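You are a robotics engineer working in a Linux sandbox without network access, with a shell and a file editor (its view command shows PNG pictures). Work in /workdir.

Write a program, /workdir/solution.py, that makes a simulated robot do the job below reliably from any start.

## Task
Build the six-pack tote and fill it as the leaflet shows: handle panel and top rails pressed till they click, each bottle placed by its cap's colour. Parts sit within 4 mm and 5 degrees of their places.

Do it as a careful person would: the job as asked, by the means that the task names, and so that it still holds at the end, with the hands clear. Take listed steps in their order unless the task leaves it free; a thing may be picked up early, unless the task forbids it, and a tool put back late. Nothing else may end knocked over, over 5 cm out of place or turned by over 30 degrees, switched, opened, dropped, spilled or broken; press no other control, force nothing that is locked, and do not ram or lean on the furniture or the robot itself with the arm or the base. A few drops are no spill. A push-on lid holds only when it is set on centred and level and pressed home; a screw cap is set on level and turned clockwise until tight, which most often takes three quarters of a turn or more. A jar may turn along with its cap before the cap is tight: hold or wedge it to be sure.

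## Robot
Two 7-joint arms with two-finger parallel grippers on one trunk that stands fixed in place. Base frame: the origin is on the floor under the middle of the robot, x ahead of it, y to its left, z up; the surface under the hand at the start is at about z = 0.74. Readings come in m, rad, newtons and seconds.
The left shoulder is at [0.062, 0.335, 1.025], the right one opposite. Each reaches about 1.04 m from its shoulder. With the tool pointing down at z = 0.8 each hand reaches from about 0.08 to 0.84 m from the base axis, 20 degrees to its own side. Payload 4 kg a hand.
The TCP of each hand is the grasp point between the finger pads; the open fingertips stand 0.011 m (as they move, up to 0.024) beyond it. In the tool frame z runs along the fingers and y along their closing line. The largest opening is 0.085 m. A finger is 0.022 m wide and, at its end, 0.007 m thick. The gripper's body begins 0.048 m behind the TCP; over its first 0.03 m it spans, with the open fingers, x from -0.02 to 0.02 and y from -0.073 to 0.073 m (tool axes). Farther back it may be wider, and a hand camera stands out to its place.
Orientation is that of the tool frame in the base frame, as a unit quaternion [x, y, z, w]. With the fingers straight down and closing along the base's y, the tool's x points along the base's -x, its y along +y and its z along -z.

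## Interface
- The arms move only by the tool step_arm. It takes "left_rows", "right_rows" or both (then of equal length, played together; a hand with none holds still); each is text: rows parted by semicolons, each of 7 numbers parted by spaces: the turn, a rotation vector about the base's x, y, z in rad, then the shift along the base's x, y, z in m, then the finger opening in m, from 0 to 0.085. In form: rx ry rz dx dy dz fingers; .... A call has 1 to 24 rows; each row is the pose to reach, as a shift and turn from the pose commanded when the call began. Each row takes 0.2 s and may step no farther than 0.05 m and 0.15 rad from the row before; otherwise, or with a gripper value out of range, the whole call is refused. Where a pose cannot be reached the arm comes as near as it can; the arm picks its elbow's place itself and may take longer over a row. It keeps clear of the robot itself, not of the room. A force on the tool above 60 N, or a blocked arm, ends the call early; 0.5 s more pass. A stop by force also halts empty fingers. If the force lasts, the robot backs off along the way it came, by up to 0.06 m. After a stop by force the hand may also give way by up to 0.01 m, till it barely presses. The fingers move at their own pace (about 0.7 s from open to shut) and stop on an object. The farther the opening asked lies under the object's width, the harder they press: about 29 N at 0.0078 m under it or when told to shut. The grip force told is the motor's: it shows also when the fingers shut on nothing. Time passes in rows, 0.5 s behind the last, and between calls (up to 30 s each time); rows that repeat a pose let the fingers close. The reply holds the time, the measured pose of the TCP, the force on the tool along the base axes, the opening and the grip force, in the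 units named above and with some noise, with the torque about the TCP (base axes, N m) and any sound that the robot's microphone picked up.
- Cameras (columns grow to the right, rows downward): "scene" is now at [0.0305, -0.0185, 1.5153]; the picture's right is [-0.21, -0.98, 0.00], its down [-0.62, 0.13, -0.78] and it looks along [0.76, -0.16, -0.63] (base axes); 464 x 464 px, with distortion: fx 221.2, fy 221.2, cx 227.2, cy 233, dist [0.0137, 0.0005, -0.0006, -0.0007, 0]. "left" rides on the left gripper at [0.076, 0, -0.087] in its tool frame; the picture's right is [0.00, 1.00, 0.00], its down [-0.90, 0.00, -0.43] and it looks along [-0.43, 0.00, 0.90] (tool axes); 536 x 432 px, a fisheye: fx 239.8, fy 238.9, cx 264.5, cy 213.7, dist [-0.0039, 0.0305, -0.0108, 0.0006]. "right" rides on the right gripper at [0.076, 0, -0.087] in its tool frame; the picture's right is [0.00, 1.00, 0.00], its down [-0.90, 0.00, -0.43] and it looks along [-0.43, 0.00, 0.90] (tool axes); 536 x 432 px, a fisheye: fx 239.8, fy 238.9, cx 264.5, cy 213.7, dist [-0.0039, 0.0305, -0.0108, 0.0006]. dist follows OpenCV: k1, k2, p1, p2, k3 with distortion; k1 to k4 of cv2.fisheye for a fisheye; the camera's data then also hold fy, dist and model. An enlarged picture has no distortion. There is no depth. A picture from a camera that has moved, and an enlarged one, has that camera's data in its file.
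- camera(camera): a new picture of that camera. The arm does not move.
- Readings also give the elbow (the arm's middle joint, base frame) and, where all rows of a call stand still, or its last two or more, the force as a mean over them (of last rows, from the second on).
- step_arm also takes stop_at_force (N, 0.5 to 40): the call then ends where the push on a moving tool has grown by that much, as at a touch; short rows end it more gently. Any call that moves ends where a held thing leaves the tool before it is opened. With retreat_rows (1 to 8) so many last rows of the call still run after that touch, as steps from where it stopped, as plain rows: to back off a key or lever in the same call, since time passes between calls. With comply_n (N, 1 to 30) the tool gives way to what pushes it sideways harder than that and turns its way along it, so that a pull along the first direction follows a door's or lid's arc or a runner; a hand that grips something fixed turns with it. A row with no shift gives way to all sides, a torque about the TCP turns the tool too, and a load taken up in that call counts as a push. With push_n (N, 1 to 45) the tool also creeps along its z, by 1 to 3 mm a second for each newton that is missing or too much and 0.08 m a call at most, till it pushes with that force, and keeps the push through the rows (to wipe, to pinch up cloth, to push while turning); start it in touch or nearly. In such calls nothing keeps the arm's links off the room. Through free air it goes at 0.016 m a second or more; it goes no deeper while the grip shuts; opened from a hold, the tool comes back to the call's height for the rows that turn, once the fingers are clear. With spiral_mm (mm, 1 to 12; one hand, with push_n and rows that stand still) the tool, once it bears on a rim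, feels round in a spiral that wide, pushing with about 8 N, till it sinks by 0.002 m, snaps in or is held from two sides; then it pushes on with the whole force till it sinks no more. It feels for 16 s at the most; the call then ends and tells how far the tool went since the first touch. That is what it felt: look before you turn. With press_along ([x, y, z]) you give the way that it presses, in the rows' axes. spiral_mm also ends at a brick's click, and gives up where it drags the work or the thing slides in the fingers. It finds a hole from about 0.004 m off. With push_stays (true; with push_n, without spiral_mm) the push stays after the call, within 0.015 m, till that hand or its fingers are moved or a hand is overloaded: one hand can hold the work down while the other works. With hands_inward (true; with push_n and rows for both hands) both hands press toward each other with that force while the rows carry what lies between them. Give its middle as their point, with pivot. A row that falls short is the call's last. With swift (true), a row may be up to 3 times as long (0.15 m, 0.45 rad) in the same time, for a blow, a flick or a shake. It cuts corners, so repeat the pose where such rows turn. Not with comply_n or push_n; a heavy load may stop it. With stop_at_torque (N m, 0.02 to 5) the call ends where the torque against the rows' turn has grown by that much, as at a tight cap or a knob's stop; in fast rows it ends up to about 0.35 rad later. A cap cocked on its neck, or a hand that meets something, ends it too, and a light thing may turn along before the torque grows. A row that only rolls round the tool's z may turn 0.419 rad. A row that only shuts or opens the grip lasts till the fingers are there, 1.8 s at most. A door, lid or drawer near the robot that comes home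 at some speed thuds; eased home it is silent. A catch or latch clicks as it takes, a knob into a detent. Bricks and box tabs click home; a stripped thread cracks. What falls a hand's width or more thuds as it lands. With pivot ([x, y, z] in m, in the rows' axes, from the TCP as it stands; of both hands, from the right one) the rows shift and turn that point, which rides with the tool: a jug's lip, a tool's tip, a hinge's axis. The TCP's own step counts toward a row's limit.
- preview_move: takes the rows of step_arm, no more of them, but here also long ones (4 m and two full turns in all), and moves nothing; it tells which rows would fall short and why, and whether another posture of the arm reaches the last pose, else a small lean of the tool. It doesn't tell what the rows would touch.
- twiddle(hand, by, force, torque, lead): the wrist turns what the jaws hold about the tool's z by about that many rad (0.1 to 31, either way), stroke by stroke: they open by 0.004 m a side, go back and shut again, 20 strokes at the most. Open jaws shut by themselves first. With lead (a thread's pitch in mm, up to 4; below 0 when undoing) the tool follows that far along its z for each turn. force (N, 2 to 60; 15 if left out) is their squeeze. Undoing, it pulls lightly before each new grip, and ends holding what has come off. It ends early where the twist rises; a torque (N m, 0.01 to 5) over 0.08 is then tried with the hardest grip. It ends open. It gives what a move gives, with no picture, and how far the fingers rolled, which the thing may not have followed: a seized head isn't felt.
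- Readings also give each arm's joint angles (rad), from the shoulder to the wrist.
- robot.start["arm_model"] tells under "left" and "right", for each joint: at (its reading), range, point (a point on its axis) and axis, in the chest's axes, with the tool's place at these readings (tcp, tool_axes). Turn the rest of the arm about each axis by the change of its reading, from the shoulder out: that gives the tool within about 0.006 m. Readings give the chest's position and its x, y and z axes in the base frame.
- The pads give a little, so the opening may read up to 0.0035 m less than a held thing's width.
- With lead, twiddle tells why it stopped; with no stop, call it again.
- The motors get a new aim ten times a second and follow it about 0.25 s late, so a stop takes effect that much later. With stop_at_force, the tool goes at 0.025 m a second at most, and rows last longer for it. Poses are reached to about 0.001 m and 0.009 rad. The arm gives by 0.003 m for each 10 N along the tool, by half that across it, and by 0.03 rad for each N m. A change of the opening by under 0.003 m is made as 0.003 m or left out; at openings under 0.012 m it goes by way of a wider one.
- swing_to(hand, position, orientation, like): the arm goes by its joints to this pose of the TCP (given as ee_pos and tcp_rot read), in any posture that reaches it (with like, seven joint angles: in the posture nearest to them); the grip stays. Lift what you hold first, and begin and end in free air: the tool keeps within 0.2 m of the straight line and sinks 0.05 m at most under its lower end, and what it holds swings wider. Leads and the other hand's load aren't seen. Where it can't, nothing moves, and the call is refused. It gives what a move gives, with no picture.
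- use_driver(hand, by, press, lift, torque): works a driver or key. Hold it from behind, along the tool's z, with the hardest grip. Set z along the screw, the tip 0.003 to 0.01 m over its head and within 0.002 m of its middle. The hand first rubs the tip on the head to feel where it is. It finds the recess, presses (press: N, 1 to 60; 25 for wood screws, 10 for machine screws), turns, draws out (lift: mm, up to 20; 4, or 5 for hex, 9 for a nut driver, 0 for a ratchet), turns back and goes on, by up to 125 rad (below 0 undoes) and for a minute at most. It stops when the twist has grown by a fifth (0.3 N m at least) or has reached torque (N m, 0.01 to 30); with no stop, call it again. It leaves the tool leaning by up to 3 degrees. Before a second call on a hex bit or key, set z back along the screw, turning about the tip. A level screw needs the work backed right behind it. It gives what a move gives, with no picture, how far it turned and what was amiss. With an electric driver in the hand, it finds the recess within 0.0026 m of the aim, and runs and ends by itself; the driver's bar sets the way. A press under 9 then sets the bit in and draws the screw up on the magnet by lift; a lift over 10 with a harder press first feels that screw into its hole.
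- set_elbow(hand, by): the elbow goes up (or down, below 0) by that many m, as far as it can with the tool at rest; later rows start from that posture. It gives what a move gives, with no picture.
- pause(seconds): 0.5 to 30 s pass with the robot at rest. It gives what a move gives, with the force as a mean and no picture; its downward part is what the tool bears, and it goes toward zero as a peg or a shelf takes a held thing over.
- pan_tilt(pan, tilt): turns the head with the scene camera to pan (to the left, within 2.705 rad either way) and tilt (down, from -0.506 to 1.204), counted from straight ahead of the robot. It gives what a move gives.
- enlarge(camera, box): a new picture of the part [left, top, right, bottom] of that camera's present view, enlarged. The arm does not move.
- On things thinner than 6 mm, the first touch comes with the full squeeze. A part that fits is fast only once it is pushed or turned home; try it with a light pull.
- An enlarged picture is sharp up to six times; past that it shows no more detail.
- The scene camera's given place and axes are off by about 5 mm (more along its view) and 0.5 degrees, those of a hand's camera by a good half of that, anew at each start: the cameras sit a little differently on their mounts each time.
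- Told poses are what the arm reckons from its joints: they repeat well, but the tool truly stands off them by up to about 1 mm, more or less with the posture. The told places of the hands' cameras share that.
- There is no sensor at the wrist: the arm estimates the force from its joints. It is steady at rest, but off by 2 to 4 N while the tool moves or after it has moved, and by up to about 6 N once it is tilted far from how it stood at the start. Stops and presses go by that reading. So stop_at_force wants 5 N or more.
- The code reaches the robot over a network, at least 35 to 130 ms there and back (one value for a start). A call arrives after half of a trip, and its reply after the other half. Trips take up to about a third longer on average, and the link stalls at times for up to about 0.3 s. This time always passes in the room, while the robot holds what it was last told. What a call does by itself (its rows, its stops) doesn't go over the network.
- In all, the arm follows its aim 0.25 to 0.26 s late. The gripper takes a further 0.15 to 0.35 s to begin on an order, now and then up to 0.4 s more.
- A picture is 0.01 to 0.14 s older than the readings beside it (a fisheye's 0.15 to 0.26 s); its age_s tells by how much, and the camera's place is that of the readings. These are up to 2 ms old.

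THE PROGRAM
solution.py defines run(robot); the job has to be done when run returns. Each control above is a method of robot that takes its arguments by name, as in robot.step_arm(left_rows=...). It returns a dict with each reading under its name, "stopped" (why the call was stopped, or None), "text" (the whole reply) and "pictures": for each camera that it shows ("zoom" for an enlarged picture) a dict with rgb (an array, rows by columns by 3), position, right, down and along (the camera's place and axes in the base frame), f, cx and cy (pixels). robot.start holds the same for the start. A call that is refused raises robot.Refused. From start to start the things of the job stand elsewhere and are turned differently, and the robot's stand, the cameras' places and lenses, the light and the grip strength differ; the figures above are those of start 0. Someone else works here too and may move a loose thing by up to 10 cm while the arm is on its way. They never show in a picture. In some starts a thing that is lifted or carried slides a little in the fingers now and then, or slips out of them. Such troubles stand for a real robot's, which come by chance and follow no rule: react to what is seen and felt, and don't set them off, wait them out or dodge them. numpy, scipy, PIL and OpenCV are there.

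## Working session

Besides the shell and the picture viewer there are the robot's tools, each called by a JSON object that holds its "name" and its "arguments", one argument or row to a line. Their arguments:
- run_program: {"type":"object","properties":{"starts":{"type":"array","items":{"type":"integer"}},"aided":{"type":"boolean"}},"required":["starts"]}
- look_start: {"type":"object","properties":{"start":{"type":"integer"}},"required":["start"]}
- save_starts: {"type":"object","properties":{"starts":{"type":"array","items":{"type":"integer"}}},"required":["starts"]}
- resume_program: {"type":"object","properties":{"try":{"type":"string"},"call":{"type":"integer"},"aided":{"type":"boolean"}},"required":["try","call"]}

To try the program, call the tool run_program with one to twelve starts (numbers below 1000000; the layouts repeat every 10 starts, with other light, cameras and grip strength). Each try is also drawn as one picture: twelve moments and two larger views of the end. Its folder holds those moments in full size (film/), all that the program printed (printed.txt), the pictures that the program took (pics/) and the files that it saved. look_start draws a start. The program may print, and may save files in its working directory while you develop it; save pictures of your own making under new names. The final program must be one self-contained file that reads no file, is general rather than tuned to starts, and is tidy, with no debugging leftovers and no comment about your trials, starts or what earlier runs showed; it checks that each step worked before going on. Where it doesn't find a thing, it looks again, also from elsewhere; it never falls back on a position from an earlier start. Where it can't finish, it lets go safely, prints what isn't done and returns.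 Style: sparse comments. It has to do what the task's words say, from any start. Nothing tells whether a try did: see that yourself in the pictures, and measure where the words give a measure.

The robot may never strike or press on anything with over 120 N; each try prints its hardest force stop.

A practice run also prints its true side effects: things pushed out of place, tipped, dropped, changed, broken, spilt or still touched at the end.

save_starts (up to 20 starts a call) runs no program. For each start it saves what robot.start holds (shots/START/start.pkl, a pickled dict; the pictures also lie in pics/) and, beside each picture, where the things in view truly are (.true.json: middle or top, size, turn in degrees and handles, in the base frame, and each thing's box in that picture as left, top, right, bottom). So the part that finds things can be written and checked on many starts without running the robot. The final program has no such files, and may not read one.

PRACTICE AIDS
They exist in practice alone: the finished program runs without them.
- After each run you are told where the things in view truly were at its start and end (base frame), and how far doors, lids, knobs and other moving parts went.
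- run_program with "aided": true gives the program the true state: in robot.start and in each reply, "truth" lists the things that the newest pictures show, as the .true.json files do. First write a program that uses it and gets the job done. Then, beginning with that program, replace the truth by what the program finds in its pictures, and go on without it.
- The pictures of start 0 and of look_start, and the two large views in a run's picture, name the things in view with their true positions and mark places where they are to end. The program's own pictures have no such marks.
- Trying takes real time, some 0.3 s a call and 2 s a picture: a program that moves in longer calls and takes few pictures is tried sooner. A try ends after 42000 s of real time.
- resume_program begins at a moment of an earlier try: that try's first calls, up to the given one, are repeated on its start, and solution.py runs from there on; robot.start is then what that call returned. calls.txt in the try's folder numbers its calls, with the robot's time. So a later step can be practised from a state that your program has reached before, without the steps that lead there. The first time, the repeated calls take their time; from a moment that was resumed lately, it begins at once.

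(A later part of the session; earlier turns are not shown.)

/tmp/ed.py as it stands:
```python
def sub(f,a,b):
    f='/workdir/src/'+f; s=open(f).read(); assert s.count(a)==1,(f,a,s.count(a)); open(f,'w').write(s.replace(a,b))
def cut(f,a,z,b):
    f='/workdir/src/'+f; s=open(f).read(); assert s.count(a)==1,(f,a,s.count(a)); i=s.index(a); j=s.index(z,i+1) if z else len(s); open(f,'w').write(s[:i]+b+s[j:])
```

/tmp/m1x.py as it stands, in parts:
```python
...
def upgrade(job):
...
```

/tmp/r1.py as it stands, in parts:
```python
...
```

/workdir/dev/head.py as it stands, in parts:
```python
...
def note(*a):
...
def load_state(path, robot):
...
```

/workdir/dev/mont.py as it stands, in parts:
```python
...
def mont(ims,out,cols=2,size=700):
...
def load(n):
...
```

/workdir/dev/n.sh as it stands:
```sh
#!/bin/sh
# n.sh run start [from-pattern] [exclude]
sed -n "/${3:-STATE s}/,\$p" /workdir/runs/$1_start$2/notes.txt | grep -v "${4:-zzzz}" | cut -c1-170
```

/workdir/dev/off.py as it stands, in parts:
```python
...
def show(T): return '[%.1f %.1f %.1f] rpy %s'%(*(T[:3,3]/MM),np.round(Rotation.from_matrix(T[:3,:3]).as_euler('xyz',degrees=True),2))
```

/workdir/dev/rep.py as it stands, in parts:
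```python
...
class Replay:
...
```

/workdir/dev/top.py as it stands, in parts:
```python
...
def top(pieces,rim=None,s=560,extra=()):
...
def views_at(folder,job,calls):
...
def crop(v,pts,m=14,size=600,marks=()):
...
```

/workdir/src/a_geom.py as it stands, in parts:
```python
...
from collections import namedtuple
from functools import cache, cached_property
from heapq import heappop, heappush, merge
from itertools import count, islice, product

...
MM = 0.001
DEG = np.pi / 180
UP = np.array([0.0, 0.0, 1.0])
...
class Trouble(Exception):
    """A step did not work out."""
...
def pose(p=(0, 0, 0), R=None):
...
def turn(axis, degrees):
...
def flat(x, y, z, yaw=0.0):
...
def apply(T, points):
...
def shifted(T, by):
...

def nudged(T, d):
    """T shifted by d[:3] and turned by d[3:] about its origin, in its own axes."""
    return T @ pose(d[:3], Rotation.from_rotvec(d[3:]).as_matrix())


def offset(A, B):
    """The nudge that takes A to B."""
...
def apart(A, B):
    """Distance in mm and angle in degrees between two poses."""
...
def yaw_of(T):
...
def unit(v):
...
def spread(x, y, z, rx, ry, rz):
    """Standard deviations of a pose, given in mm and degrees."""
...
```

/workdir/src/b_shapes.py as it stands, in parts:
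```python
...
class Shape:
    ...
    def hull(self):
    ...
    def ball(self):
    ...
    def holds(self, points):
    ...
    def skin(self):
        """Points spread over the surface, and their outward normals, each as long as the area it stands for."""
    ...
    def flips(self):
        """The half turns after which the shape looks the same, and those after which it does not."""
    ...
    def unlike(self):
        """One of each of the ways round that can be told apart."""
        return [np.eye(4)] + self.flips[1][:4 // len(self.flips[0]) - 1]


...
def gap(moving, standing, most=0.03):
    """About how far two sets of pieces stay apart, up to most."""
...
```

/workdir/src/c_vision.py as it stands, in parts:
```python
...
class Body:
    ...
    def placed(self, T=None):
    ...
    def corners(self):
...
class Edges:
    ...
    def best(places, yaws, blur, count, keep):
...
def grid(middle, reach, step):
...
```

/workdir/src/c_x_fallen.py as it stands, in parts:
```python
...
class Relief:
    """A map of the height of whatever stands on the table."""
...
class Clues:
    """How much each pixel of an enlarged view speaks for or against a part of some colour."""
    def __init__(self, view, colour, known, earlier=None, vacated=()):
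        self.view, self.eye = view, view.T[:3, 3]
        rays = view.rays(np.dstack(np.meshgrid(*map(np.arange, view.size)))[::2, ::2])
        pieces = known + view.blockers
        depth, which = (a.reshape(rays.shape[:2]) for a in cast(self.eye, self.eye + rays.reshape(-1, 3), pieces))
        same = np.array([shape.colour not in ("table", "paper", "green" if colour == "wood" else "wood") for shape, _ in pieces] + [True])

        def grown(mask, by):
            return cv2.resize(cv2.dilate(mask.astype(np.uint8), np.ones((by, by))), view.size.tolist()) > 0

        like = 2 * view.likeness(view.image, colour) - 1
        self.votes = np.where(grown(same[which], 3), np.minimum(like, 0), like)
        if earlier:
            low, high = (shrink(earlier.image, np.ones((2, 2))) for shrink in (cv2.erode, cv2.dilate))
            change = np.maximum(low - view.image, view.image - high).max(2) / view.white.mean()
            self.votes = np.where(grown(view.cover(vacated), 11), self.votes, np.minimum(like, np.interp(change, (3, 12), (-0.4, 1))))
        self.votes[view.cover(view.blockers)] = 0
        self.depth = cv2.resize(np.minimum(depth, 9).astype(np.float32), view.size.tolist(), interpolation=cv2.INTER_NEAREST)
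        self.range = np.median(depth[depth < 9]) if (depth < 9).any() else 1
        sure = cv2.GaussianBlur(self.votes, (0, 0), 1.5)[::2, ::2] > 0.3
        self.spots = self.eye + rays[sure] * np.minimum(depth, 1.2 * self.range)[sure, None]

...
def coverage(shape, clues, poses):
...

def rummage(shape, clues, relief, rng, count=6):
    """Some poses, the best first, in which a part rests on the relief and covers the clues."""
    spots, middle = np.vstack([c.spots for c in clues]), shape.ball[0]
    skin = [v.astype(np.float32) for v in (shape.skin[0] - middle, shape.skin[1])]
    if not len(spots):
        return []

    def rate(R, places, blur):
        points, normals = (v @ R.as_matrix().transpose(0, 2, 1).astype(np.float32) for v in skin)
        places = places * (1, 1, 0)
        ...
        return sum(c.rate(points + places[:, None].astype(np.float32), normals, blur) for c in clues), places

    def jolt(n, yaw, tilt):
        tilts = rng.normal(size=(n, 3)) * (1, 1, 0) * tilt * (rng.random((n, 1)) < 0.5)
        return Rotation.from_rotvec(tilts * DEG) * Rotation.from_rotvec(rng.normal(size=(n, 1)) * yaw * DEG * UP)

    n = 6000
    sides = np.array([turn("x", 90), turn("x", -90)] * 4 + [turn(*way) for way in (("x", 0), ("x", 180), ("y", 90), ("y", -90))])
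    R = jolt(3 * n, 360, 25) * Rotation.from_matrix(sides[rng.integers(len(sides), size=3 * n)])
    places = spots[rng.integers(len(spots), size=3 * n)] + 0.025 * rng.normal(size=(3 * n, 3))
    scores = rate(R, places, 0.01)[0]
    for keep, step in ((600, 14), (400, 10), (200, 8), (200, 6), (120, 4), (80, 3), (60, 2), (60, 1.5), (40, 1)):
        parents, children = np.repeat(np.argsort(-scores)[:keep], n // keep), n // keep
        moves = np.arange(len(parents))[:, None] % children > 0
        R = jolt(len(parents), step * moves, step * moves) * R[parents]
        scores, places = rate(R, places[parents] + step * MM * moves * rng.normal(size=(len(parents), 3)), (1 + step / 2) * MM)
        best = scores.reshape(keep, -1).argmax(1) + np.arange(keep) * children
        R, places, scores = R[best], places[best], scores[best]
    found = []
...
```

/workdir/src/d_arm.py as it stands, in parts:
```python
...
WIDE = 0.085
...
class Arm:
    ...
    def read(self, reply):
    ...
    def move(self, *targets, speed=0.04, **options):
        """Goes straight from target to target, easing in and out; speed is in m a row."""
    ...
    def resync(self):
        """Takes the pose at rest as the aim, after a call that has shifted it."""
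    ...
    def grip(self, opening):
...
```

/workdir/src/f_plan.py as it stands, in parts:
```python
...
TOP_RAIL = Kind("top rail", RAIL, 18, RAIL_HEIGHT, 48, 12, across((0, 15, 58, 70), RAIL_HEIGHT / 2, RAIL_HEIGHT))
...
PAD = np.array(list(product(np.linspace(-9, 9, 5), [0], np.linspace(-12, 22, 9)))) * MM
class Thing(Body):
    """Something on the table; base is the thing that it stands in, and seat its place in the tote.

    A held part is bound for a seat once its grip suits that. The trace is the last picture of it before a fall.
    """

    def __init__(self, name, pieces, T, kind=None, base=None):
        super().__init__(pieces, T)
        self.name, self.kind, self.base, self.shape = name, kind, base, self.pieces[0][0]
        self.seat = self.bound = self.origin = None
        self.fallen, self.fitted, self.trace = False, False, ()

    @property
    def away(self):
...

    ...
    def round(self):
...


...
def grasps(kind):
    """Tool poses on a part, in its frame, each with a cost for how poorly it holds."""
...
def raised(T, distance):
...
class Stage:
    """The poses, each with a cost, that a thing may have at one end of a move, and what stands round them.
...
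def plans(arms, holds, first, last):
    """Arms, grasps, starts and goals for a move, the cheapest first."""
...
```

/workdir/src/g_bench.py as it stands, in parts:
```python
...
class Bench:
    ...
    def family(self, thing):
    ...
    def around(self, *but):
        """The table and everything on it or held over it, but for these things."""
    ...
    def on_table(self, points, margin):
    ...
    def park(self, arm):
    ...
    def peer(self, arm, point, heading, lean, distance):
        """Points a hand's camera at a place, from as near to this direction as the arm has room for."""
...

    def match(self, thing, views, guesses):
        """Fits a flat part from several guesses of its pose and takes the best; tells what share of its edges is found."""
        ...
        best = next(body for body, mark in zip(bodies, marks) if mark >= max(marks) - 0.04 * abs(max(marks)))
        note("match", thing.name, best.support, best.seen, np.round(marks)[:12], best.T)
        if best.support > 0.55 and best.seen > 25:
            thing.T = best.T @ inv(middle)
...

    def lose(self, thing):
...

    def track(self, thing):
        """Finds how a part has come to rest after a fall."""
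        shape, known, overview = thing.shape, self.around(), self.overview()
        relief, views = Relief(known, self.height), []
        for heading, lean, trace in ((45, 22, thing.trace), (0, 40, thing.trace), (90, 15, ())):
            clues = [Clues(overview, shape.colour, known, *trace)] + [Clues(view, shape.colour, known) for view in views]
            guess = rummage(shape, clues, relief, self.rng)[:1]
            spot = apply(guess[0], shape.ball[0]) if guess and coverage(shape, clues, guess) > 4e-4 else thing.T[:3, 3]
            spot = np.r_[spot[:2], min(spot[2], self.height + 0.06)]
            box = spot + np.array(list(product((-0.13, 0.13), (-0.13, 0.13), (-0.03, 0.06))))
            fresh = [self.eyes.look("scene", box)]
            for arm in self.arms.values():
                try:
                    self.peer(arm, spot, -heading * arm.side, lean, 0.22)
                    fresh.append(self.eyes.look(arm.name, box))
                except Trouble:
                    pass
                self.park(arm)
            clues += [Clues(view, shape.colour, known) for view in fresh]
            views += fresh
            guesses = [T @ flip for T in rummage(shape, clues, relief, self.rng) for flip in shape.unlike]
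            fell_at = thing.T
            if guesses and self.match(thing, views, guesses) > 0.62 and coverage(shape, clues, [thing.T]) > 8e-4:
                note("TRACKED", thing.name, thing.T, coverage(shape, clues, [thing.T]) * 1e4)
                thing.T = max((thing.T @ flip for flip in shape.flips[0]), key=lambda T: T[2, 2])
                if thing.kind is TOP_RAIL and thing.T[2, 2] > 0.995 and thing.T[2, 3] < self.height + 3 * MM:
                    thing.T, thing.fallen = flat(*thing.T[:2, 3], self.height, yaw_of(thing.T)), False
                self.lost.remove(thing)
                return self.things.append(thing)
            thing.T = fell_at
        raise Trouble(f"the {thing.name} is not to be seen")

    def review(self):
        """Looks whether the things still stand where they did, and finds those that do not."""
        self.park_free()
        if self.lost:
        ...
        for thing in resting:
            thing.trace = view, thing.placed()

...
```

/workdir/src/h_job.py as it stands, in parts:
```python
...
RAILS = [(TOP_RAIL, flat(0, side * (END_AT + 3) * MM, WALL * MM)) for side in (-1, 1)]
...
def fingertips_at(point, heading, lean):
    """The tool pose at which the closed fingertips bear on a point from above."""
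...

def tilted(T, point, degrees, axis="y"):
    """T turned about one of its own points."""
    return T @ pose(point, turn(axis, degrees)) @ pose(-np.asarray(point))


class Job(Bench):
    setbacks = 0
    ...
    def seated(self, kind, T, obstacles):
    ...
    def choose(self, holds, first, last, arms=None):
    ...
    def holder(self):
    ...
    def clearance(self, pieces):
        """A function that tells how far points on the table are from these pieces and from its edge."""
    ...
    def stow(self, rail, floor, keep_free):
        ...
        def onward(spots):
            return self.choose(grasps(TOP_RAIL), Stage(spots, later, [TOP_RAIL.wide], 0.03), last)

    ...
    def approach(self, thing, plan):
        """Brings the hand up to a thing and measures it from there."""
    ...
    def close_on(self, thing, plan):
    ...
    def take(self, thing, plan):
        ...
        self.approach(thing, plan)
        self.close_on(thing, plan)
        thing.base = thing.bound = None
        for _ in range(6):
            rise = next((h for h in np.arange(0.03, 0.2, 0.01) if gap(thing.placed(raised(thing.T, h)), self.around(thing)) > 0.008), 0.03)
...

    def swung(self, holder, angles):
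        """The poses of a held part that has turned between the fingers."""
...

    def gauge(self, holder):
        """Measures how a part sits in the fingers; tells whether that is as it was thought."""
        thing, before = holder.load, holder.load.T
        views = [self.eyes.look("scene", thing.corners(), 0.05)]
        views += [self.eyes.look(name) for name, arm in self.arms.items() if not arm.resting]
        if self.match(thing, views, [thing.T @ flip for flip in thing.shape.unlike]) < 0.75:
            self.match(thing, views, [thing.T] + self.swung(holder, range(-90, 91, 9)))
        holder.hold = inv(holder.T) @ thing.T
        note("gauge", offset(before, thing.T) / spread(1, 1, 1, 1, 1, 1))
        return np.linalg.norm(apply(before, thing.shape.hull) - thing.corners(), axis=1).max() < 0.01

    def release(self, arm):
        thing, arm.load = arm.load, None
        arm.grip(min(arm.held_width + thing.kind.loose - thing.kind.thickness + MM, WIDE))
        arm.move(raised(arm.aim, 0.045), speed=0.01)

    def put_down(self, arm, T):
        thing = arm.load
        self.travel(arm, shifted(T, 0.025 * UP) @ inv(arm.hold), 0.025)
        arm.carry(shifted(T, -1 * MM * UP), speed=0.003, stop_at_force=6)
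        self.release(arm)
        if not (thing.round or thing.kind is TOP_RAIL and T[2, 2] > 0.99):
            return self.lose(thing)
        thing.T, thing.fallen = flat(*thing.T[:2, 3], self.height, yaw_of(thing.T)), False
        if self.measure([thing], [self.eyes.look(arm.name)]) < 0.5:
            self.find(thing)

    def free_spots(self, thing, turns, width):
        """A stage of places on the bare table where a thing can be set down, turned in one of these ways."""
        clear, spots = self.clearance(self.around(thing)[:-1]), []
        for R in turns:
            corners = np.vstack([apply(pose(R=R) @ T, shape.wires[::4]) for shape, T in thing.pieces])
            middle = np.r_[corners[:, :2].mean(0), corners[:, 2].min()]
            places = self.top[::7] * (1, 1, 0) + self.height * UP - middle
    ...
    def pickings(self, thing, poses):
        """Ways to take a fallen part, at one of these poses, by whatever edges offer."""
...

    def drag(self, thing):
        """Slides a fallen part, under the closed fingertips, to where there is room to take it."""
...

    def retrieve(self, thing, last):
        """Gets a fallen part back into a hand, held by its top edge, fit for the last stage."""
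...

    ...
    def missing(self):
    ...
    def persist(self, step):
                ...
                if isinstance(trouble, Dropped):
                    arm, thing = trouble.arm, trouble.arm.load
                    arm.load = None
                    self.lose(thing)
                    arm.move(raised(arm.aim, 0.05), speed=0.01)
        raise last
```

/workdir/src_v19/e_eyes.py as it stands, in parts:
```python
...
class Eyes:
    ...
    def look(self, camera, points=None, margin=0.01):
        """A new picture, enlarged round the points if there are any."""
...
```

```bash
cd /workdir; dev/n.sh 022 54 "STATE l2" "sight" | cut -c1-150 | head -16; dev/n.sh 022 56 "STATE 0" "sight" | cut -c1-150 | head -12; ls runs/022_start56/film | tail -3; cat dev/top.py dev/off.py dev/mont.py dev/r1.py dev/rep.py | cut -c1-200
```

```text
 263  444 STATE l2
 265  444 still end panel 0.97 303
 265  444 still end panel 0.93 208
 273  465 match divider 0.92 187 [87. 38. 88. 32. 36. 27.  9.  2. 18. 19. 17. 12.] [612.8 -55.2 777.6|-19.24 0.18 176.25]
 273  465 TRACKED divider [613.6 -45.6 750.0|-19.24 0.18 176.25] [83.39]
 275  465 STATE t2
 276  465 options []
 276  465 AGAIN the divider lies where no hand gets at it
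 278  465 options []
 278  465 AGAIN the divider lies where no hand gets at it
 280  465 options []
 280  465 AGAIN the divider lies where no hand gets at it
 282  465 options []
 282  465 AGAIN the divider lies where no hand gets at it
 284  465 options []
 284  465 AGAIN the divider lies where no hand gets at it
 231  442 STATE 0
 233  442 PLAN end panel left 0.91 [734.7 87.8 853.9|-179.93 -7.03 -2.95] [602.0 -42.4 851.6|179.97 -6.98 179.98]
 239  462 approach end panel 0.92 0.97 [-0.77 -0.86  0.12  0.   -0.01 -0.08]
 242  467 took 11.90 43.00 [ 0.79 -0.04  0.31  0.11 -0.05 -0.03]
 243  468 DROP end panel [720.0 87.2 790.8|-0.03 -0.16 -3.14] 3.10
 243  468 AGAIN the end panel has slipped out of the fingers
 244  469 STOP in row 1 (left hand): the held thing left the tool; the commanded p
 247  476 STATE l4
 257  496 match end panel 0.52 92 [  3.   7.   4.   4.   2. -19.  -2.  -2.  -0.  -0.  -0.  -0.] [992.9 185.7 903.5|-127.69 -15.37 -136.43]
 264  527 match end panel 0.47 217 [  1.  -7.   0.  -2. -26.   4.  -5. -14. -15. -17.  -1. -10.] [975.0 -164.1 841.3|-147.38 -40.83 -55.14]
 271  570 match end panel 0.45 755 [-41. -14. -40.   4. -28. -56. -33. -25.  -8. -11. -14. -11.] [939.9 -157.6 824.9|-99.73 57.53 -17.12]
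 271  570 AGAIN the end panel is not to be seen
09_1241s.png
10_1475s.png
11_1729s.png
exec(open('/workdir/dev/rep.py').read())
COL={'wood':(120,180,220),'green':(60,140,40),'rack':(40,70,110),'paper':(230,230,230),'red':(40,40,220),'yellow':(0,220,240),'blue':(220,90,30),'glass':(20,40,60),'None':(150,150,150)}
def top(pieces,rim=None,s=560,extra=()):
    im=np.full((int(.85*s),int(1.5*s),3),255,np.uint8)
    P=lambda p:np.round(np.c_[(0.62-np.asarray(p)[:,1])*s,(1.2-np.asarray(p)[:,0])*s]).astype(np.int32)
    if rim is not None: cv2.fillConvexPoly(im,P(rim),(200,190,170))
    for x in np.arange(.4,1.21,.1): cv2.line(im,(0,int((1.2-x)*s)),(im.shape[1],int((1.2-x)*s)),(220,220,220)); cv2.putText(im,'%.1f'%x,(0,int((1.2-x)*s)),0,.4,0)
    for y in np.arange(-.8,.61,.1): cv2.line(im,(int((.62-y)*s),0),(int((.62-y)*s),im.shape[0]),(220,220,220)); cv2.putText(im,'%.1f'%y,(int((.62-y)*s),im.shape[0]-3),0,.35,0)
    L=[(apply(T,c),sh.colour) for sh,T in pieces for c in sh.corners]
    for c,col in sorted(L,key=lambda l:l[0][:,2].max()):
        h=cv2.convexHull(P(c)); cv2.fillConvexPoly(im,h,COL.get(str(col),(150,150,150))); cv2.polylines(im,[h],True,(0,0,0),1)
    return im
class Stub:
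    def __init__(self,start): self.start=start
def world(folder,cls=None):
    w=pickle.load(open(folder+'/world.pkl','rb')); st=pickle.load(open(folder+'/log.pkl','rb'))['start']
    b=(cls or Bench)(Stub(st)); b.rim,b.height=w['rim'],w['height']
    b.table=Shape().solid([(*c/MM,z) for c in b.rim for z in (-40,0)])
    kinds={k.name:k for k in [END_PANEL,CROSS_DIVIDER,HANDLE_PANEL,PLAIN,NAMED,TOP_RAIL,*BOTTLES.values()]}
    shapes={'floor':FLOOR,'leaflet':LEAFLET,'panel rack':PANEL_RACK,'slat rack':SLAT_RACK}
    b.things=[part(kinds[n],T) if n in kinds else Thing(n,shapes[n],T) for n,T,_ in w['things']]
    for t,(_,_,i) in zip(b.things,w['things']): t.base=None if i is None else b.things[i]
    b.floor,b.leaflet=b.things[:2]
    g=grid(np.array([.8,0]),.96,.012); g=np.c_[g,np.full(len(g),b.height)]; b.top=g[b.on_table(g,.01)]
    for a in b.arms.values(): a.T=a.aim=a.rest; a.elbow=a.posture(a.T)[1]
    return b
def views_at(folder,job,calls):
    r=Replay(folder); out=[]
    for c in calls:
        n,kw,rep=r.all[c-1]
        if not rep['pictures']: continue
        for i in range(c-1,-1,-1):
            if 'left_ee_pos' in r.all[i][2]:
                for a in job.arms.values(): l,a.load=a.load,None; a.read(r.all[i][2]); a.load=l
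                break
        cam=kw['camera']
        bl=[p for name,a in job.arms.items() for p in a.pieces() if name!=cam or p[0] is not CAMERA]
        out.append(View(r.pic(c-1),cam,job.eyes.mount[cam],job.eyes.white[cam],bl))
    return out
def crop(v,pts,m=14,size=600,marks=()):
    p=v.project(pts); c=p.mean(0); h=np.ptp(p,axis=0).max()/2+m; s=size/2/h
    M=np.array([[s,0,size/2-s*c[0]],[0,s,size/2-s*c[1]]])
    im=cv2.warpAffine(np.clip(v.picture['rgb'][...,::-1]*1.3/v.white.mean(),0,255).astype(np.uint8),M,(size,size),flags=cv2.INTER_CUBIC)
    for q in marks:
        u=v.project(q)@M[:,:2].T+M[:,2]
        for x in u: cv2.circle(im,tuple(np.round(x).astype(int)),2,(0,255,0),-1)
    return im
import pickle,glob,time
for f in sorted(glob.glob('/workdir/src/[a-y]_*.py')): exec(compile(open(f).read(),f,'exec'))
exec(open('/workdir/dev/mont.py').read().split("if __name__")[0])
np.set_printoptions(precision=3,suppress=True,linewidth=200)
def L(n): return pickle.load(open(n+'.pkl','rb'))
def tool(d,h): return pose(d['state'][h+'_ee_pos'],Rotation.from_quat(d['state'][h+'_tcp_rot']).as_matrix())
def V(n,mount=np.zeros(6)):
    d=L(n); bl=[(gripper_shape(int(1000*d["state"][h+"_gripper_width"])),tool(d,h)) for h in HANDS]
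    v=View(d['pic'],d['cam'],mount,blockers=bl); v.d=d; return v
def draw(view,bodies,others=(),s=2,gain=1.2):
    im=cv2.resize(np.clip(view.picture['rgb'][...,::-1]*gain,0,255).astype(np.uint8),None,fx=s,fy=s,interpolation=cv2.INTER_CUBIC)
    obs=[p for b in bodies for p in b.placed()]+list(others)
    for b in bodies:
        e=Edges(b,view,obs,1.5,7)
        if not e.count: continue
        ok=((np.abs(e.steps)<1.5*np.hypot(.6,.3*e.scale)[:,None])*e.strength).max(1)>.25
        for p,o in zip(e.pixels,ok): cv2.circle(im,tuple(np.round(((p+.5)*s-.5)*8).astype(int)),10,(0,255,0) if o else (0,0,255),-1,cv2.LINE_AA,3)
    return im
def residuals(views,body,others=(),minn=3):
    """per model edge: mean outward residual in mm"""
    for shape,T in body.placed():
        E=np.array(shape.edges); out={}
        for v in views:
            e=Edges(body,v,body.placed()+list(others),1.5,4)
            if not e.count: continue
            P=apply(inv(T),e.points)
            w=e.strength*np.exp(-.5*(e.steps/(1.0*e.scale[:,None]))**2); k=w.argmax(1); r=e.steps[np.arange(e.count),k]/e.scale; ok=w.max(1)>.25
            for i,(a,b,n1,n2) in enumerate(E):
                t=np.clip((P-a)@(b-a)/np.sum((b-a)**2),0,1); on=(np.linalg.norm(a+t[:,None]*(b-a)-P,axis=1)<1e-5)&ok
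                if on.sum()>=minn: out.setdefault(i,[]).append('%+.2f(%d)'%(np.median(r[on]),on.sum()))
        for i in sorted(out): print(np.round(E[i,0]/MM,1),np.round(E[i,1]/MM,1),' '.join(out[i]))
def show(T): return '[%.1f %.1f %.1f] rpy %s'%(*(T[:3,3]/MM),np.round(Rotation.from_matrix(T[:3,:3]).as_euler('xyz',degrees=True),2))
import sys,pickle,cv2,numpy as np
def mont(ims,out,cols=2,size=700):
    t=[]
    for im in ims:
        s=size/max(im.shape[:2]); im=cv2.resize(im,None,fx=s,fy=s,interpolation=cv2.INTER_CUBIC if s>1 else cv2.INTER_AREA)
        t.append(im)
    H=max(i.shape[0] for i in t); W=max(i.shape[1] for i in t)
    t=[cv2.copyMakeBorder(i,0,H-i.shape[0],0,W-i.shape[1],cv2.BORDER_CONSTANT) for i in t]
    while len(t)%cols: t.append(t[0]*0)
    cv2.imwrite(out,np.vstack([np.hstack(t[i:i+cols]) for i in range(0,len(t),cols)]))
def load(n):
    if n.endswith('.png') or n.endswith('.jpg'): return cv2.imread(n)
    return np.ascontiguousarray(pickle.load(open(n+'.pkl','rb'))['pic']['rgb'][...,::-1])
if __name__=='__main__':
    mont([load(n) for n in sys.argv[4:]],sys.argv[1],int(sys.argv[2]),int(sys.argv[3]))
exec(open('/workdir/dev/top.py').read())
import sys
FALLEN=spread(5,5,5,4,4,4)
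ims=[]
for arg in sys.argv[1:]:
    F='/workdir/runs/'+arg[:-2]; n=int(arg[-1])
    job=load_state(F+'/state_d%d.pkl'%n, Replay(F)); c=job.case; thing=c['thing']; shape=thing.pieces[0][0]
    job.table.colour='table'
    b,a,z=views_at(F,job,[c['before'][0],c['after'][0],c['after'][1]]); h=views_at(F,job,c['hands'])
    t0=time.time(); known=job.around(); relief=Relief(known,job.height); rng=np.random.default_rng(0)
    clues=[Clues(a,shape.colour,known,b,thing.placed(thing.origin[0]))]; t1=time.time()
    first=rummage(shape,clues,relief,rng); t2=time.time()
    clues+=[Clues(v,shape.colour,known) for v in [z]+h]
    found=rummage(shape,clues,relief,rng); t3=time.time()
    res=[]
    for T in found:
        for flip in [np.eye(4)]+shape.flips[1][:3 if len(shape.flips[1])==3 else 1]:
            m=pose(shape.ball[0]); body=Body([(shape,inv(m))],T@flip@m,FALLEN)
            fit([z]+h,[body],known,(10,3,1.2)); res.append((body.seen*(body.support-0.4),body,coverage(shape,clues,[body.T@inv(m)])[0]*1e4))
    res.sort(key=lambda r:-r[0])
    print(arg,thing.name,'t %.1f %.1f %.1f %.1f'%(t1-t0,t2-t1,t3-t2,time.time()-t3),'first',show(first[0]@m),'\n second',show(found[0]@m))
    for r in res[:3]: print('   %.0f %.2f %d cov %.0f'%(r[0],r[1].support,r[1].seen,r[2]),show(r[1].T))
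    ims+=[np.clip(clues[0].votes*127+128,0,255).astype(np.uint8)[...,None].repeat(3,2)]+[draw(v,[res[0][1]],known,1) for v in [z]+h]+[np.zeros((9,9,3),np.uint8)]*(2-len(h))
mont(ims,'/tmp/m.png',4,400)
# replay harness: exec(open('dev/rep.py').read()); robot=Replay('runs/..'); then call job code
exec(open('/workdir/dev/off.py').read())
exec(open('/workdir/dev/head.py').read())
import os
class Done(BaseException): pass
class Replay:
    class Refused(Exception): pass
    def __init__(self,folder,upto=1e9):
        d=pickle.load(open(folder+'/log.pkl','rb')); self.start,self.all=d['start'],d['log']; self.log=[]; self.t=0; self.upto=upto
        self.files=[f for f in sorted(glob.glob(folder+'/pics/*.png'),key=lambda f:int(os.path.basename(f).split('_')[0])) if not os.path.basename(f).startswith('000')]
        k=max(len(self.files)-sum(len(r['pictures']) for _,_,r in self.all),0); self.file_of={}
        for i,(n,kw,r) in enumerate(self.all):
            for c in r['pictures']:
                self.file_of[i,c]=self.files[k] if k<len(self.files) else None; k+=1
        _rec[0]=self
    def pic(self,i):
        c,p=list(self.all[i][2]['pictures'].items())[0]; return dict(p,rgb=cv2.imread(self.file_of[i,c])[...,::-1].copy())
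    def __getattr__(self,name):
        def call(**kw):
            i=len(self.log)
            if i>=min(len(self.all),self.upto): raise Done()
            n,k,r=self.all[i]
            if n!=name: print('DIVERGED at',i,n,name); raise Done()
            self.log.append(n); self.t=r.get('t',self.t); r=dict(r); r['pictures']={c:self.pic(i) for c in r['pictures']}
            return r
        return call
FITS=[]
_fit=fit
def fit(views,bodies,others=(),*a,**k):
    pre=[b.T.copy() for b in bodies]; vpre=[v.T.copy() for v in views]; r=_fit(views,bodies,others,*a,**k)
    FITS.append(dict(call=len(_rec[0].log),views=views,bodies=[Body(b.pieces,b.T,b.doubt) for b in bodies],pre=pre,vpre=vpre,others=list(others),a=a,k=k,support=[(round(float(b.support),2),b.seen) for
    return r
def drawfit(f,s=2):
    return [draw(v,f['bodies'],f['others'],s,1/v.white.mean()) for v in f['views']]
exec(open('/workdir/dev/m1.py').read())
```

```bash
cd /workdir; cat > dev/r3.py <<'EOF'
# r3.py RUN_startS:lK ... : replays the first look after a loss, shows clues
exec(open('/workdir/dev/top.py').read())
import sys,re
def state(arg):
    F,tag=arg.split(':'); F='/workdir/runs/'+F
    call=int([l for l in open(F+'/notes.txt') if l.split()[2:]==['STATE',tag]][0].split()[0])
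    r=Replay(F); job=load_state(F+'/state_%s.pkl'%tag,r); r.log=[None]*call
    return F,job,call,r
if __name__=='__main__' and len(sys.argv)>1 and sys.argv[0].endswith('r3.py'):
    ims=[]
    for arg in sys.argv[1:]:
        F,job,call,r=state(arg); thing=job.lost[-1]
        pics=[i+1 for i in range(call,call+14) if r.all[i][2]['pictures']]
        vs=views_at(F,job,pics); print([(c,v.camera) for c,v in zip(pics,vs)])
        ov=[v for v in vs if v.camera=='scene'][2 if len(job.family(job.floor))>0 else 0]
        c=Clues(ov,thing.shape.colour,job.around(),*thing.trace)
        box=apply(thing.T,thing.shape.hull)
        ims+=[crop(thing.trace[0],box,40,400),crop(ov,box,40,400)]
        ov.picture=dict(ov.picture,rgb=(np.clip(c.votes*127+128,0,255)/1.3*ov.white.mean()).astype(np.uint8)[...,None].repeat(3,2)); ims.append(crop(ov,box,40,400))
    mont(ims,'/tmp/m.png',3,330)
EOF
python3 dev/r3.py 022_start52:l2 022_start56:l4 022_start57:l1
```

```text
[(254, 'scene'), (255, 'scene'), (256, 'scene'), (257, 'scene'), (259, 'left'), (262, 'right'), (264, 'scene'), (266, 'left')]
[(248, 'scene'), (249, 'scene'), (250, 'scene'), (251, 'scene'), (253, 'left'), (256, 'right'), (258, 'scene'), (260, 'left')]
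[(132, 'scene'), (133, 'scene'), (134, 'scene'), (135, 'scene'), (137, 'left'), (140, 'right'), (142, 'scene'), (144, 'left')]
```

View /tmp/m.png

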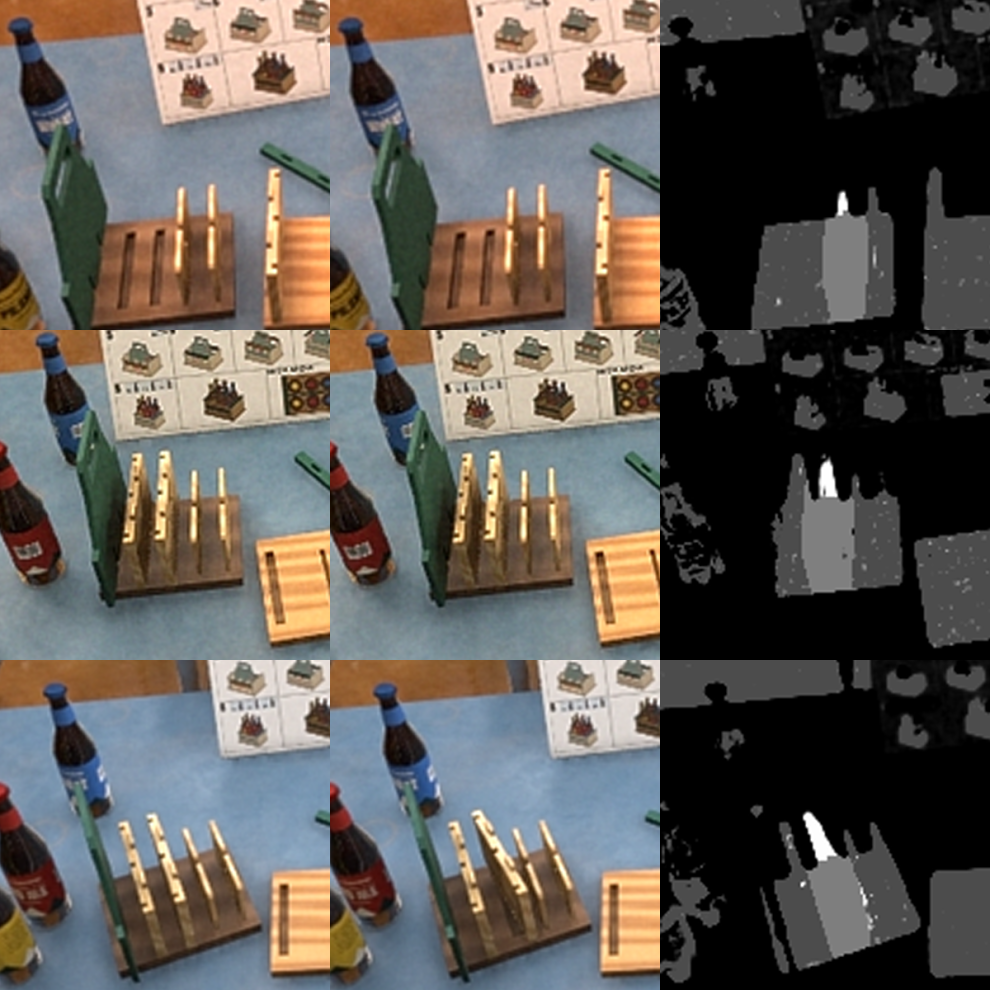

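```bash
cd /workdir; cat > /tmp/e1.py <<'EOF'
exec(open('/tmp/ed.py').read())
sub('b_shapes.py','''        """One of each of the ways round that can be told apart."""
        return [np.eye(4)] + self.flips[1][:4 // len(self.flips[0]) - 1]
''','''        """One of each of the ways round that are easily mistaken for one another."""
        _, thickness, height = np.ptp(self.hull, axis=0)
        on_its_side = [tilted(np.eye(4), self.ball[0], 90, "x")] * (height < 2 * thickness)
        return [np.eye(4)] + self.flips[1][:4 // len(self.flips[0]) - 1] + on_its_side
'''.replace('* (height < 2 * thickness)','* int(height < 2 * thickness)'))
sub('h_job.py','''def tilted(T, point, degrees, axis="y"):
    """T turned about one of its own points."""
    return T @ pose(point, turn(axis, degrees)) @ pose(-np.asarray(point))


''','')
sub('a_geom.py','''def nudged(T, d):''','''def tilted(T, point, degrees, axis="y"):
    """T turned about one of its own points."""
    return T @ pose(point, turn(axis, degrees)) @ pose(-np.asarray(point))


def nudged(T, d):''')
sub('c_x_fallen.py','''shape.colour not in ("table", "paper", "green" if colour == "wood" else "wood")''','''shape.colour not in ("table", "green" if colour == "wood" else "wood")''')
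sub('c_x_fallen.py','''def rummage(shape, clues, relief, rng, count=6):
    """Some poses, the best first, in which a part rests on the relief and covers the clues."""''','''def landings(shape, T, relief):
    """Poses of a part that has dropped straight down from T and leans more or less to one side."""
    poses = [tilted(T, (0, 0, shape.hull[:, 2].min()), lean, "x") for lean in (0, -10, 10, -22, 22, -35, 35)]
    return [shifted(T, relief.rise(apply(T, shape.skin[0] * (0.95, 0, 1))[None])[0] * UP) for T in poses]


def rummage(shape, clues, relief, rng, likely, count=6):
    """Some poses, the best first, in which a part rests on the relief and covers the clues."""''')
sub('c_x_fallen.py','''    R = jolt(3 * n, 360, 25) * Rotation.from_matrix(sides[rng.integers(len(sides), size=3 * n)])
    places = spots[rng.integers(len(spots), size=3 * n)] + 0.025 * rng.normal(size=(3 * n, 3))
''','''    seeds = np.array(likely)[rng.integers(len(likely), size=n // 2)]
    R = Rotation.concatenate([jolt(3 * n, 360, 25) * Rotation.from_matrix(sides[rng.integers(len(sides), size=3 * n)]),
                              jolt(len(seeds), 12, 8) * Rotation.from_matrix(seeds[:, :3, :3])])
    places = np.vstack([spots[rng.integers(len(spots), size=3 * n)], seeds[:, :3] @ np.r_[middle, 1]])
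    places += 0.02 * rng.normal(size=places.shape)
''')
cut('g_bench.py','''    def track(self, thing):''','''    def review(self):''','''    def track(self, thing):
        """Finds how a part has come to rest after a fall."""
        shape, known, overview, fell_at = thing.shape, self.around(), self.overview(), thing.T
        relief, views = Relief(known, self.height), []
        likely = [thing.origin] + landings(shape, fell_at, relief)
        for heading, lean, trace in ((45, 22, thing.trace), (0, 40, thing.trace), (90, 15, ())):
            clues = [Clues(overview, shape.colour, known, *trace)] + [Clues(view, shape.colour, known) for view in views]
            guess = rummage(shape, clues, relief, self.rng, likely)[:1]
            spot = apply(guess[0] if guess and coverage(shape, clues, guess) > 4e-4 else fell_at, shape.ball[0])
            spot[2] = min(spot[2], self.height + 0.06)
            box = spot + np.array(list(product((-0.13, 0.13), (-0.13, 0.13), (-0.03, 0.06))))
            fresh = [self.eyes.look("scene", box)]
            for arm in self.arms.values():
                try:
                    self.peer(arm, spot, -heading * arm.side, lean, 0.22)
                    fresh.append(self.eyes.look(arm.name, box))
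                except Trouble:
                    pass
                self.park(arm)
            clues += [Clues(view, shape.colour, known) for view in fresh]
            views += fresh
            guesses = [T @ flip for T in rummage(shape, clues, relief, self.rng, likely) for flip in shape.unlike]
            support = self.match(thing, views, likely + guesses, 80)
            if support > 0.8 or support > 0.65 and coverage(shape, clues, [thing.T]) > 8e-4:
                self.match(thing, views, [thing.T @ flip for flip in shape.unlike])
                note("TRACKED", thing.name, thing.T, coverage(shape, clues, [thing.T]) * 1e4)
                thing.T = max((thing.T @ flip for flip in shape.flips[0]), key=lambda T: T[2, 2])
                if thing.kind is TOP_RAIL and thing.T[2, 2] > 0.995 and thing.T[2, 3] < self.height + 3 * MM:
                    thing.T, thing.fallen = flat(*thing.T[:2, 3], self.height, yaw_of(thing.T)), False
                self.lost.remove(thing)
                return self.things.append(thing)
            thing.T = fell_at
        raise Trouble(f"the {thing.name} is not to be seen")

''')
sub('g_bench.py','def match(self, thing, views, guesses):','def match(self, thing, views, guesses, least=25):')
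sub('g_bench.py','best.support > 0.55 and best.seen > 25','best.support > 0.55 and best.seen > least')
sub('g_bench.py','np.round(marks)[:12]','np.sort(np.round(marks))[::-1][:5], bodies.index(best)')
sub('f_plan.py','''        self.seat = self.bound = self.origin = None
''','''        self.seat, self.bound, self.origin = None, None, self.T
''')
sub('f_plan.py','''    A held part is bound for a seat once its grip suits that. The trace is the last picture of it before a fall.''','''    A held part is bound for a seat once its grip suits that. Origin and trace are its last pose and picture at rest.''')
sub('g_bench.py','''            thing.trace = view, thing.placed()''','''            thing.trace = view, thing.placed()''')
sub('h_job.py','''        self.close_on(thing, plan)
        thing.base = thing.bound = None
''','''        self.close_on(thing, plan)
        thing.base, thing.bound, thing.origin = None, None, thing.T
''')
sub('h_job.py','''            return self.choose(grasps(TOP_RAIL), Stage(spots, later, [TOP_RAIL.wide], 0.03), last)''','''            return next(plans(self.arms.values(), grasps(TOP_RAIL), Stage(spots, later, [TOP_RAIL.wide], 0.03), last), None)''')
cut('h_job.py','''    def gauge(self, holder):''','''    def release(self, arm):''','''    def gauge(self, holder):
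        """Measures how a part sits in the fingers; tells whether that is as it was thought."""
        thing, before = holder.load, holder.load.T
        views = [self.eyes.look("scene", thing.corners(), 0.05)]
        views += [self.eyes.look(name) for name, arm in self.arms.items() if not arm.resting]
        if self.match(thing, views, [thing.T @ flip for flip in thing.shape.unlike]) < 0.75:
            slid = [shifted(T, holder.T[:3, :3] @ (x, 0, z)) for T in self.swung(holder, range(-180, 180, 6))
                    for x, z in grid(np.array([0, 0.01]), 0.04, 0.008)]
            slid = [T for T in slid if thing.shape.holds(apply(inv(T) @ holder.T, PAD[::2] + (0, holder.width / 2 - 2 * MM, 0))).any()]
            clues = [Clues(view, thing.shape.colour, self.around(thing)) for view in views[:1]]
            slid = [slid[i] for i in np.argsort(-coverage(thing.shape, clues, slid))[:24:2]] if slid else []
            if not self.match(thing, views, [thing.T] + self.swung(holder, range(-90, 91, 9)) + slid):
                raise Trouble(f"the {thing.name} is not seen in the hand")
        holder.hold = inv(holder.T) @ thing.T
        note("gauge", offset(before, thing.T) / spread(1, 1, 1, 1, 1, 1))
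        return np.linalg.norm(apply(before, thing.shape.hull) - thing.corners(), axis=1).max() < 0.01

    def slipped(self, arm):
        """Keeps a part that still hangs in the fingers after a slip; else takes the hand off it."""
        thing, arm.load = arm.load, None
        thing.bound, thing.fallen = None, True
        if abs(arm.grip(0) - arm.held_width) < 3 * MM and not thing.round:
            arm.load = thing
            with suppress(Trouble):
                self.gauge(arm)
                if gap(thing.placed(), self.around(thing)) > 8 * MM:
                    return
            arm.load = None
        self.lose(thing)
        arm.grip(min(arm.width + 0.012, WIDE))
        arm.move(raised(arm.aim, 0.05), speed=0.01)

''')
sub('h_job.py','''                    arm, thing = trouble.arm, trouble.arm.load
                    arm.load = None
                    self.lose(thing)
                    arm.move(raised(arm.aim, 0.05), speed=0.01)
''','''                    self.slipped(trouble.arm)
''')
sub('a_geom.py','from functools import','from contextlib import suppress\nfrom functools import')
sub('g_bench.py','''                try:
                    self.peer(arm, spot, -heading * arm.side, lean, 0.22)
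                    fresh.append(self.eyes.look(arm.name, box))
                except Trouble:
                    pass
''','''                with suppress(Trouble):
                    self.peer(arm, spot, -heading * arm.side, lean, 0.22)
                    fresh.append(self.eyes.look(arm.name, box))
''')
cut('h_job.py','''    def drag(self, thing):''','''    def retrieve(self, thing, last):''','''    def slides(self, thing):
        """Steps along the table that would give a fallen part more room, the best first."""
        known, points = self.around(thing), apply(thing.T, thing.shape.skin[0])
        relief, middle, face = Relief(known, self.height), points.mean(0), thing.T[:3, 1] * np.sign(thing.T[2, 1])
        level = pose(middle, Rotation.align_vectors([UP], [face if face[2] > 0.75 else UP])[0].as_matrix()) @ pose(-middle)
        clear = self.clearance([(shape, T) for shape, T in known if apply(T, shape.hull)[:, 2].max() > points[:, 2].min() + 3 * MM])
        tight, lying, goals = min(gap(thing.placed(), known), 0) - 2.5 * MM, apply(level, points), []
        for heading in math.atan2(face[1], face[0]) / DEG + np.r_[0:360:15, 85, 95, 265, 275]:
            for distance in np.arange(0.015, 0.19, 0.015):
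                step = distance * turn("z", heading)[:, 0]
                if gap(thing.placed(shifted(thing.T, step)), known) < tight or not self.on_table([middle + step], 0.07)[0] and step[0] < 0:
                    break
                cost = 3 * distance - 20 * min(clear(lying + step).min(), 0.06) + 8 * max((middle + step)[0] - 0.66, 0)
                rise = relief.rise((lying + step)[None])[0] * (face[2] > 0.75)
                goals += [(shifted(level @ thing.T, step + rise * UP), cost)] * int(distance > 0.02)
        goals = sorted(goals, key=lambda goal: goal[1])[:max(len(goals) // 2, 30):len(goals) // 60 + 1]
        for T in chain((plan.start for plan in islice(self.pickings(thing, goals), 8)), (T for T, _ in goals)):
            yield (T - level @ thing.T)[:3, 3] * (1, 1, 0)

    def drag(self, thing):
        """Slides a fallen part to where there is room to take it, with the closed fingertips behind it or on top."""
        points, normals = apply(thing.T, thing.shape.skin[0]), unit(thing.shape.skin[1]) @ thing.T[:3, :3].T
        wires, middle, tries = apply(thing.T, thing.shape.wires), points.mean(0), []
        tops = points[normals[:, 2] > 0.85] if abs(thing.T[2, 1]) > 0.85 or thing.kind is TOP_RAIL else points[:0]
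        tops = tops[np.argsort(np.linalg.norm((tops - middle)[:, :2], axis=1))[:25:3]]
        on_top = [(inv(thing.T) @ fingertips_at(point, heading, lean), lean / 60 + 20 * np.linalg.norm((point - middle)[:2]))
                  for point, heading, lean in product(tops, range(0, 360, 30), (0, 15, 30, 45))]
        for step in self.slides(thing):
            if len(tries) > 11 or any(np.linalg.norm(step - other) < 0.01 for other in tries):
                continue
            tries.append(step)
            way = unit(step)
            inline = wires[np.abs((wires - middle) @ np.cross(way, UP)) < 0.012]
            rear = np.vstack([inline, middle])[np.argmin(np.r_[inline @ way, middle @ way])]
            rear = middle + way * ((rear - middle) @ way - 0.017)
            behind_it = [(inv(thing.T) @ fingertips_at((*rear[:2], height), math.atan2(way[1], way[0]) / DEG + heading, lean), 0.5 + lean / 60)
                         for heading, lean, height in product(range(0, 360, 45), (0, 10, 20, 35), middle[2] - np.array([0, 0.003, 0.012]))
                         if height > wires[:, 2].min() + MM]
            plan = self.choose(on_top + behind_it[:len(behind_it) * (len(inline) > 0)], Stage([(thing.T, 0)], self.around(thing), [0], 0.045),
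                               Stage([(shifted(thing.T, step), 0)], self.around(thing), [0], 0.045))
            if plan:
                break
        else:
            raise Trouble(f"the {thing.name} lies where no hand gets at it")
        arm, pressing = plan.arm, any(plan.grasp is T for T, _ in on_top)
        note("DRAG", plan.arm.name, pressing, step / MM, thing.T @ plan.grasp)
        self.approach(thing, plan)
        T = thing.T @ plan.grasp
        arm.move(raised(T, 0.012), speed=0.005, stop_at_force=8)
        if pressing:
            arm.move(raised(T, -0.006), speed=0.003, stop_at_force=6)
            arm.move(arm.aim, arm.aim, shifted(arm.aim, step), speed=0.006, push_n=9)
        else:
            arm.move(T, speed=0.003, stop_at_force=6)
            arm.move(shifted(arm.aim, step + 0.008 * way), speed=0.005, stop_at_force=12)
            arm.move(shifted(arm.aim, -0.004 * way))
        arm.move(raised(arm.aim, 0.06), speed=0.01)
        arm.resync()
        thing.origin, thing.T = thing.T, shifted(thing.T, step)
        self.lose(thing)

''')
sub('a_geom.py','import count, islice','import chain, count, islice')
EOF
python3 /tmp/e1.py; cat > dev/r4.py <<'EOF'
# r4.py RUN_startS:tK : what retrieve would do with the fallen part
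exec(open('/workdir/dev/r3.py').read())
class Stop(Exception): pass
for arg in sys.argv[1:]:
    F,job,call,r=state(arg); upgrade(job); thing=[t for t in job.things if t.fallen][0]; t0=time.time()
    if thing.origin is None: thing.origin=thing.T
    kind,seat=job.missing()[0] if hasattr(job,'steps') else RAILS[0]
    def stop(*a,**k): raise Stop()
    job.review=lambda:None; job.approach=stop
    try: job.retrieve(thing, job.seated(thing.kind, job.floor.T@seat, job.around(thing)))
    except Stop: pass
    except Trouble as e: print(e)
    print(arg,thing.name,show(thing.T),'%.1f s'%(time.time()-t0))
EOF
python3 dev/r4.py 022_start54:t2 022_start56:t1
```

```text
 275    0 options []
the divider lies where no hand gets at it
022_start54:t2 divider [613.6 -45.6 750.0] rpy [-19.24   0.18 176.25] 6.8 s
 167    0 options []
 167    0 DRAG right True [-18.12 -88.16   0.  ] [807.4 -63.5 780.1|-180.00 -30.00 60.00]
022_start56:t1 top rail [813.6 -62.8 743.0] rpy [-25.39  -0.3   73.53] 5.4 s
```

```bash
cd /workdir; cat > /tmp/t.py <<'EOF'
exec(open('/workdir/dev/r3.py').read())
F,job,call,r=state('022_start54:t2'); upgrade(job); thing=[t for t in job.things if t.fallen][0]
print(gap(thing.placed(),job.around(thing)))
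for t in job.things:
    g=gap(thing.placed(),t.placed())
    if g<0.03: print(t.name,g,show(t.T))
print([ (s[:2]/MM).round() for s in job.slides(thing)])
cv2.imwrite('/tmp/m.png',top(job.around()[:-1],job.rim,1400)[620:1100,650:1350])
EOF
python3 /tmp/t.py
```

```text
-0.0017724044870402519
floor 0.00737537229648938 [614.0 -184.3 755.6] rpy [ 0.06  0.07 -3.93]
panel rack 0.00473990572616616 [617.9 62.9 739.8] rpy [ 0.12  0.07 -1.32]
divider 0.020882994714882565 [616.2 -13.1 757.6] rpy [ 0.12  0.07 -1.32]
end panel -0.0017724044870402519 [621.4 -76.5 755.7] rpy [ -0.06  -0.07 176.07]
divider 0.0 [613.6 -45.6 750.0] rpy [-19.24   0.18 176.25]
[array([60., -4.]), array([60.,  1.]), array([75., -5.]), array([75.,  2.]), array([-45.,   3.]), array([-44.,   7.]), array([-43.,  14.]), array([-43.,  14.]), array([-28.,  10.]), array([-30.,   2.]), array([30., -2.]), array([29.,  6.]), array([-30.,   5.]), array([30., -5.]), array([30.,  1.]), array([-43.,  14.]), array([-45.,   3.]), array([45., -3.]), array([44.,  9.]), array([-44.,   7.]), array([45.,  1.]), array([60., -4.]), array([60.,  1.]), array([75., -5.]), array([75.,  2.]), array([90., -6.]), array([90.,  2.]), array([105.,  -7.]), array([105.,   2.]), array([120.,  -8.]), array([120.,   3.]), array([135.,  -9.]), array([135.,   3.]), array([150.,   3.]), array([180.,   4.]), array([150., -10.]), array([165.,   4.]), array([165., -11.])]
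```

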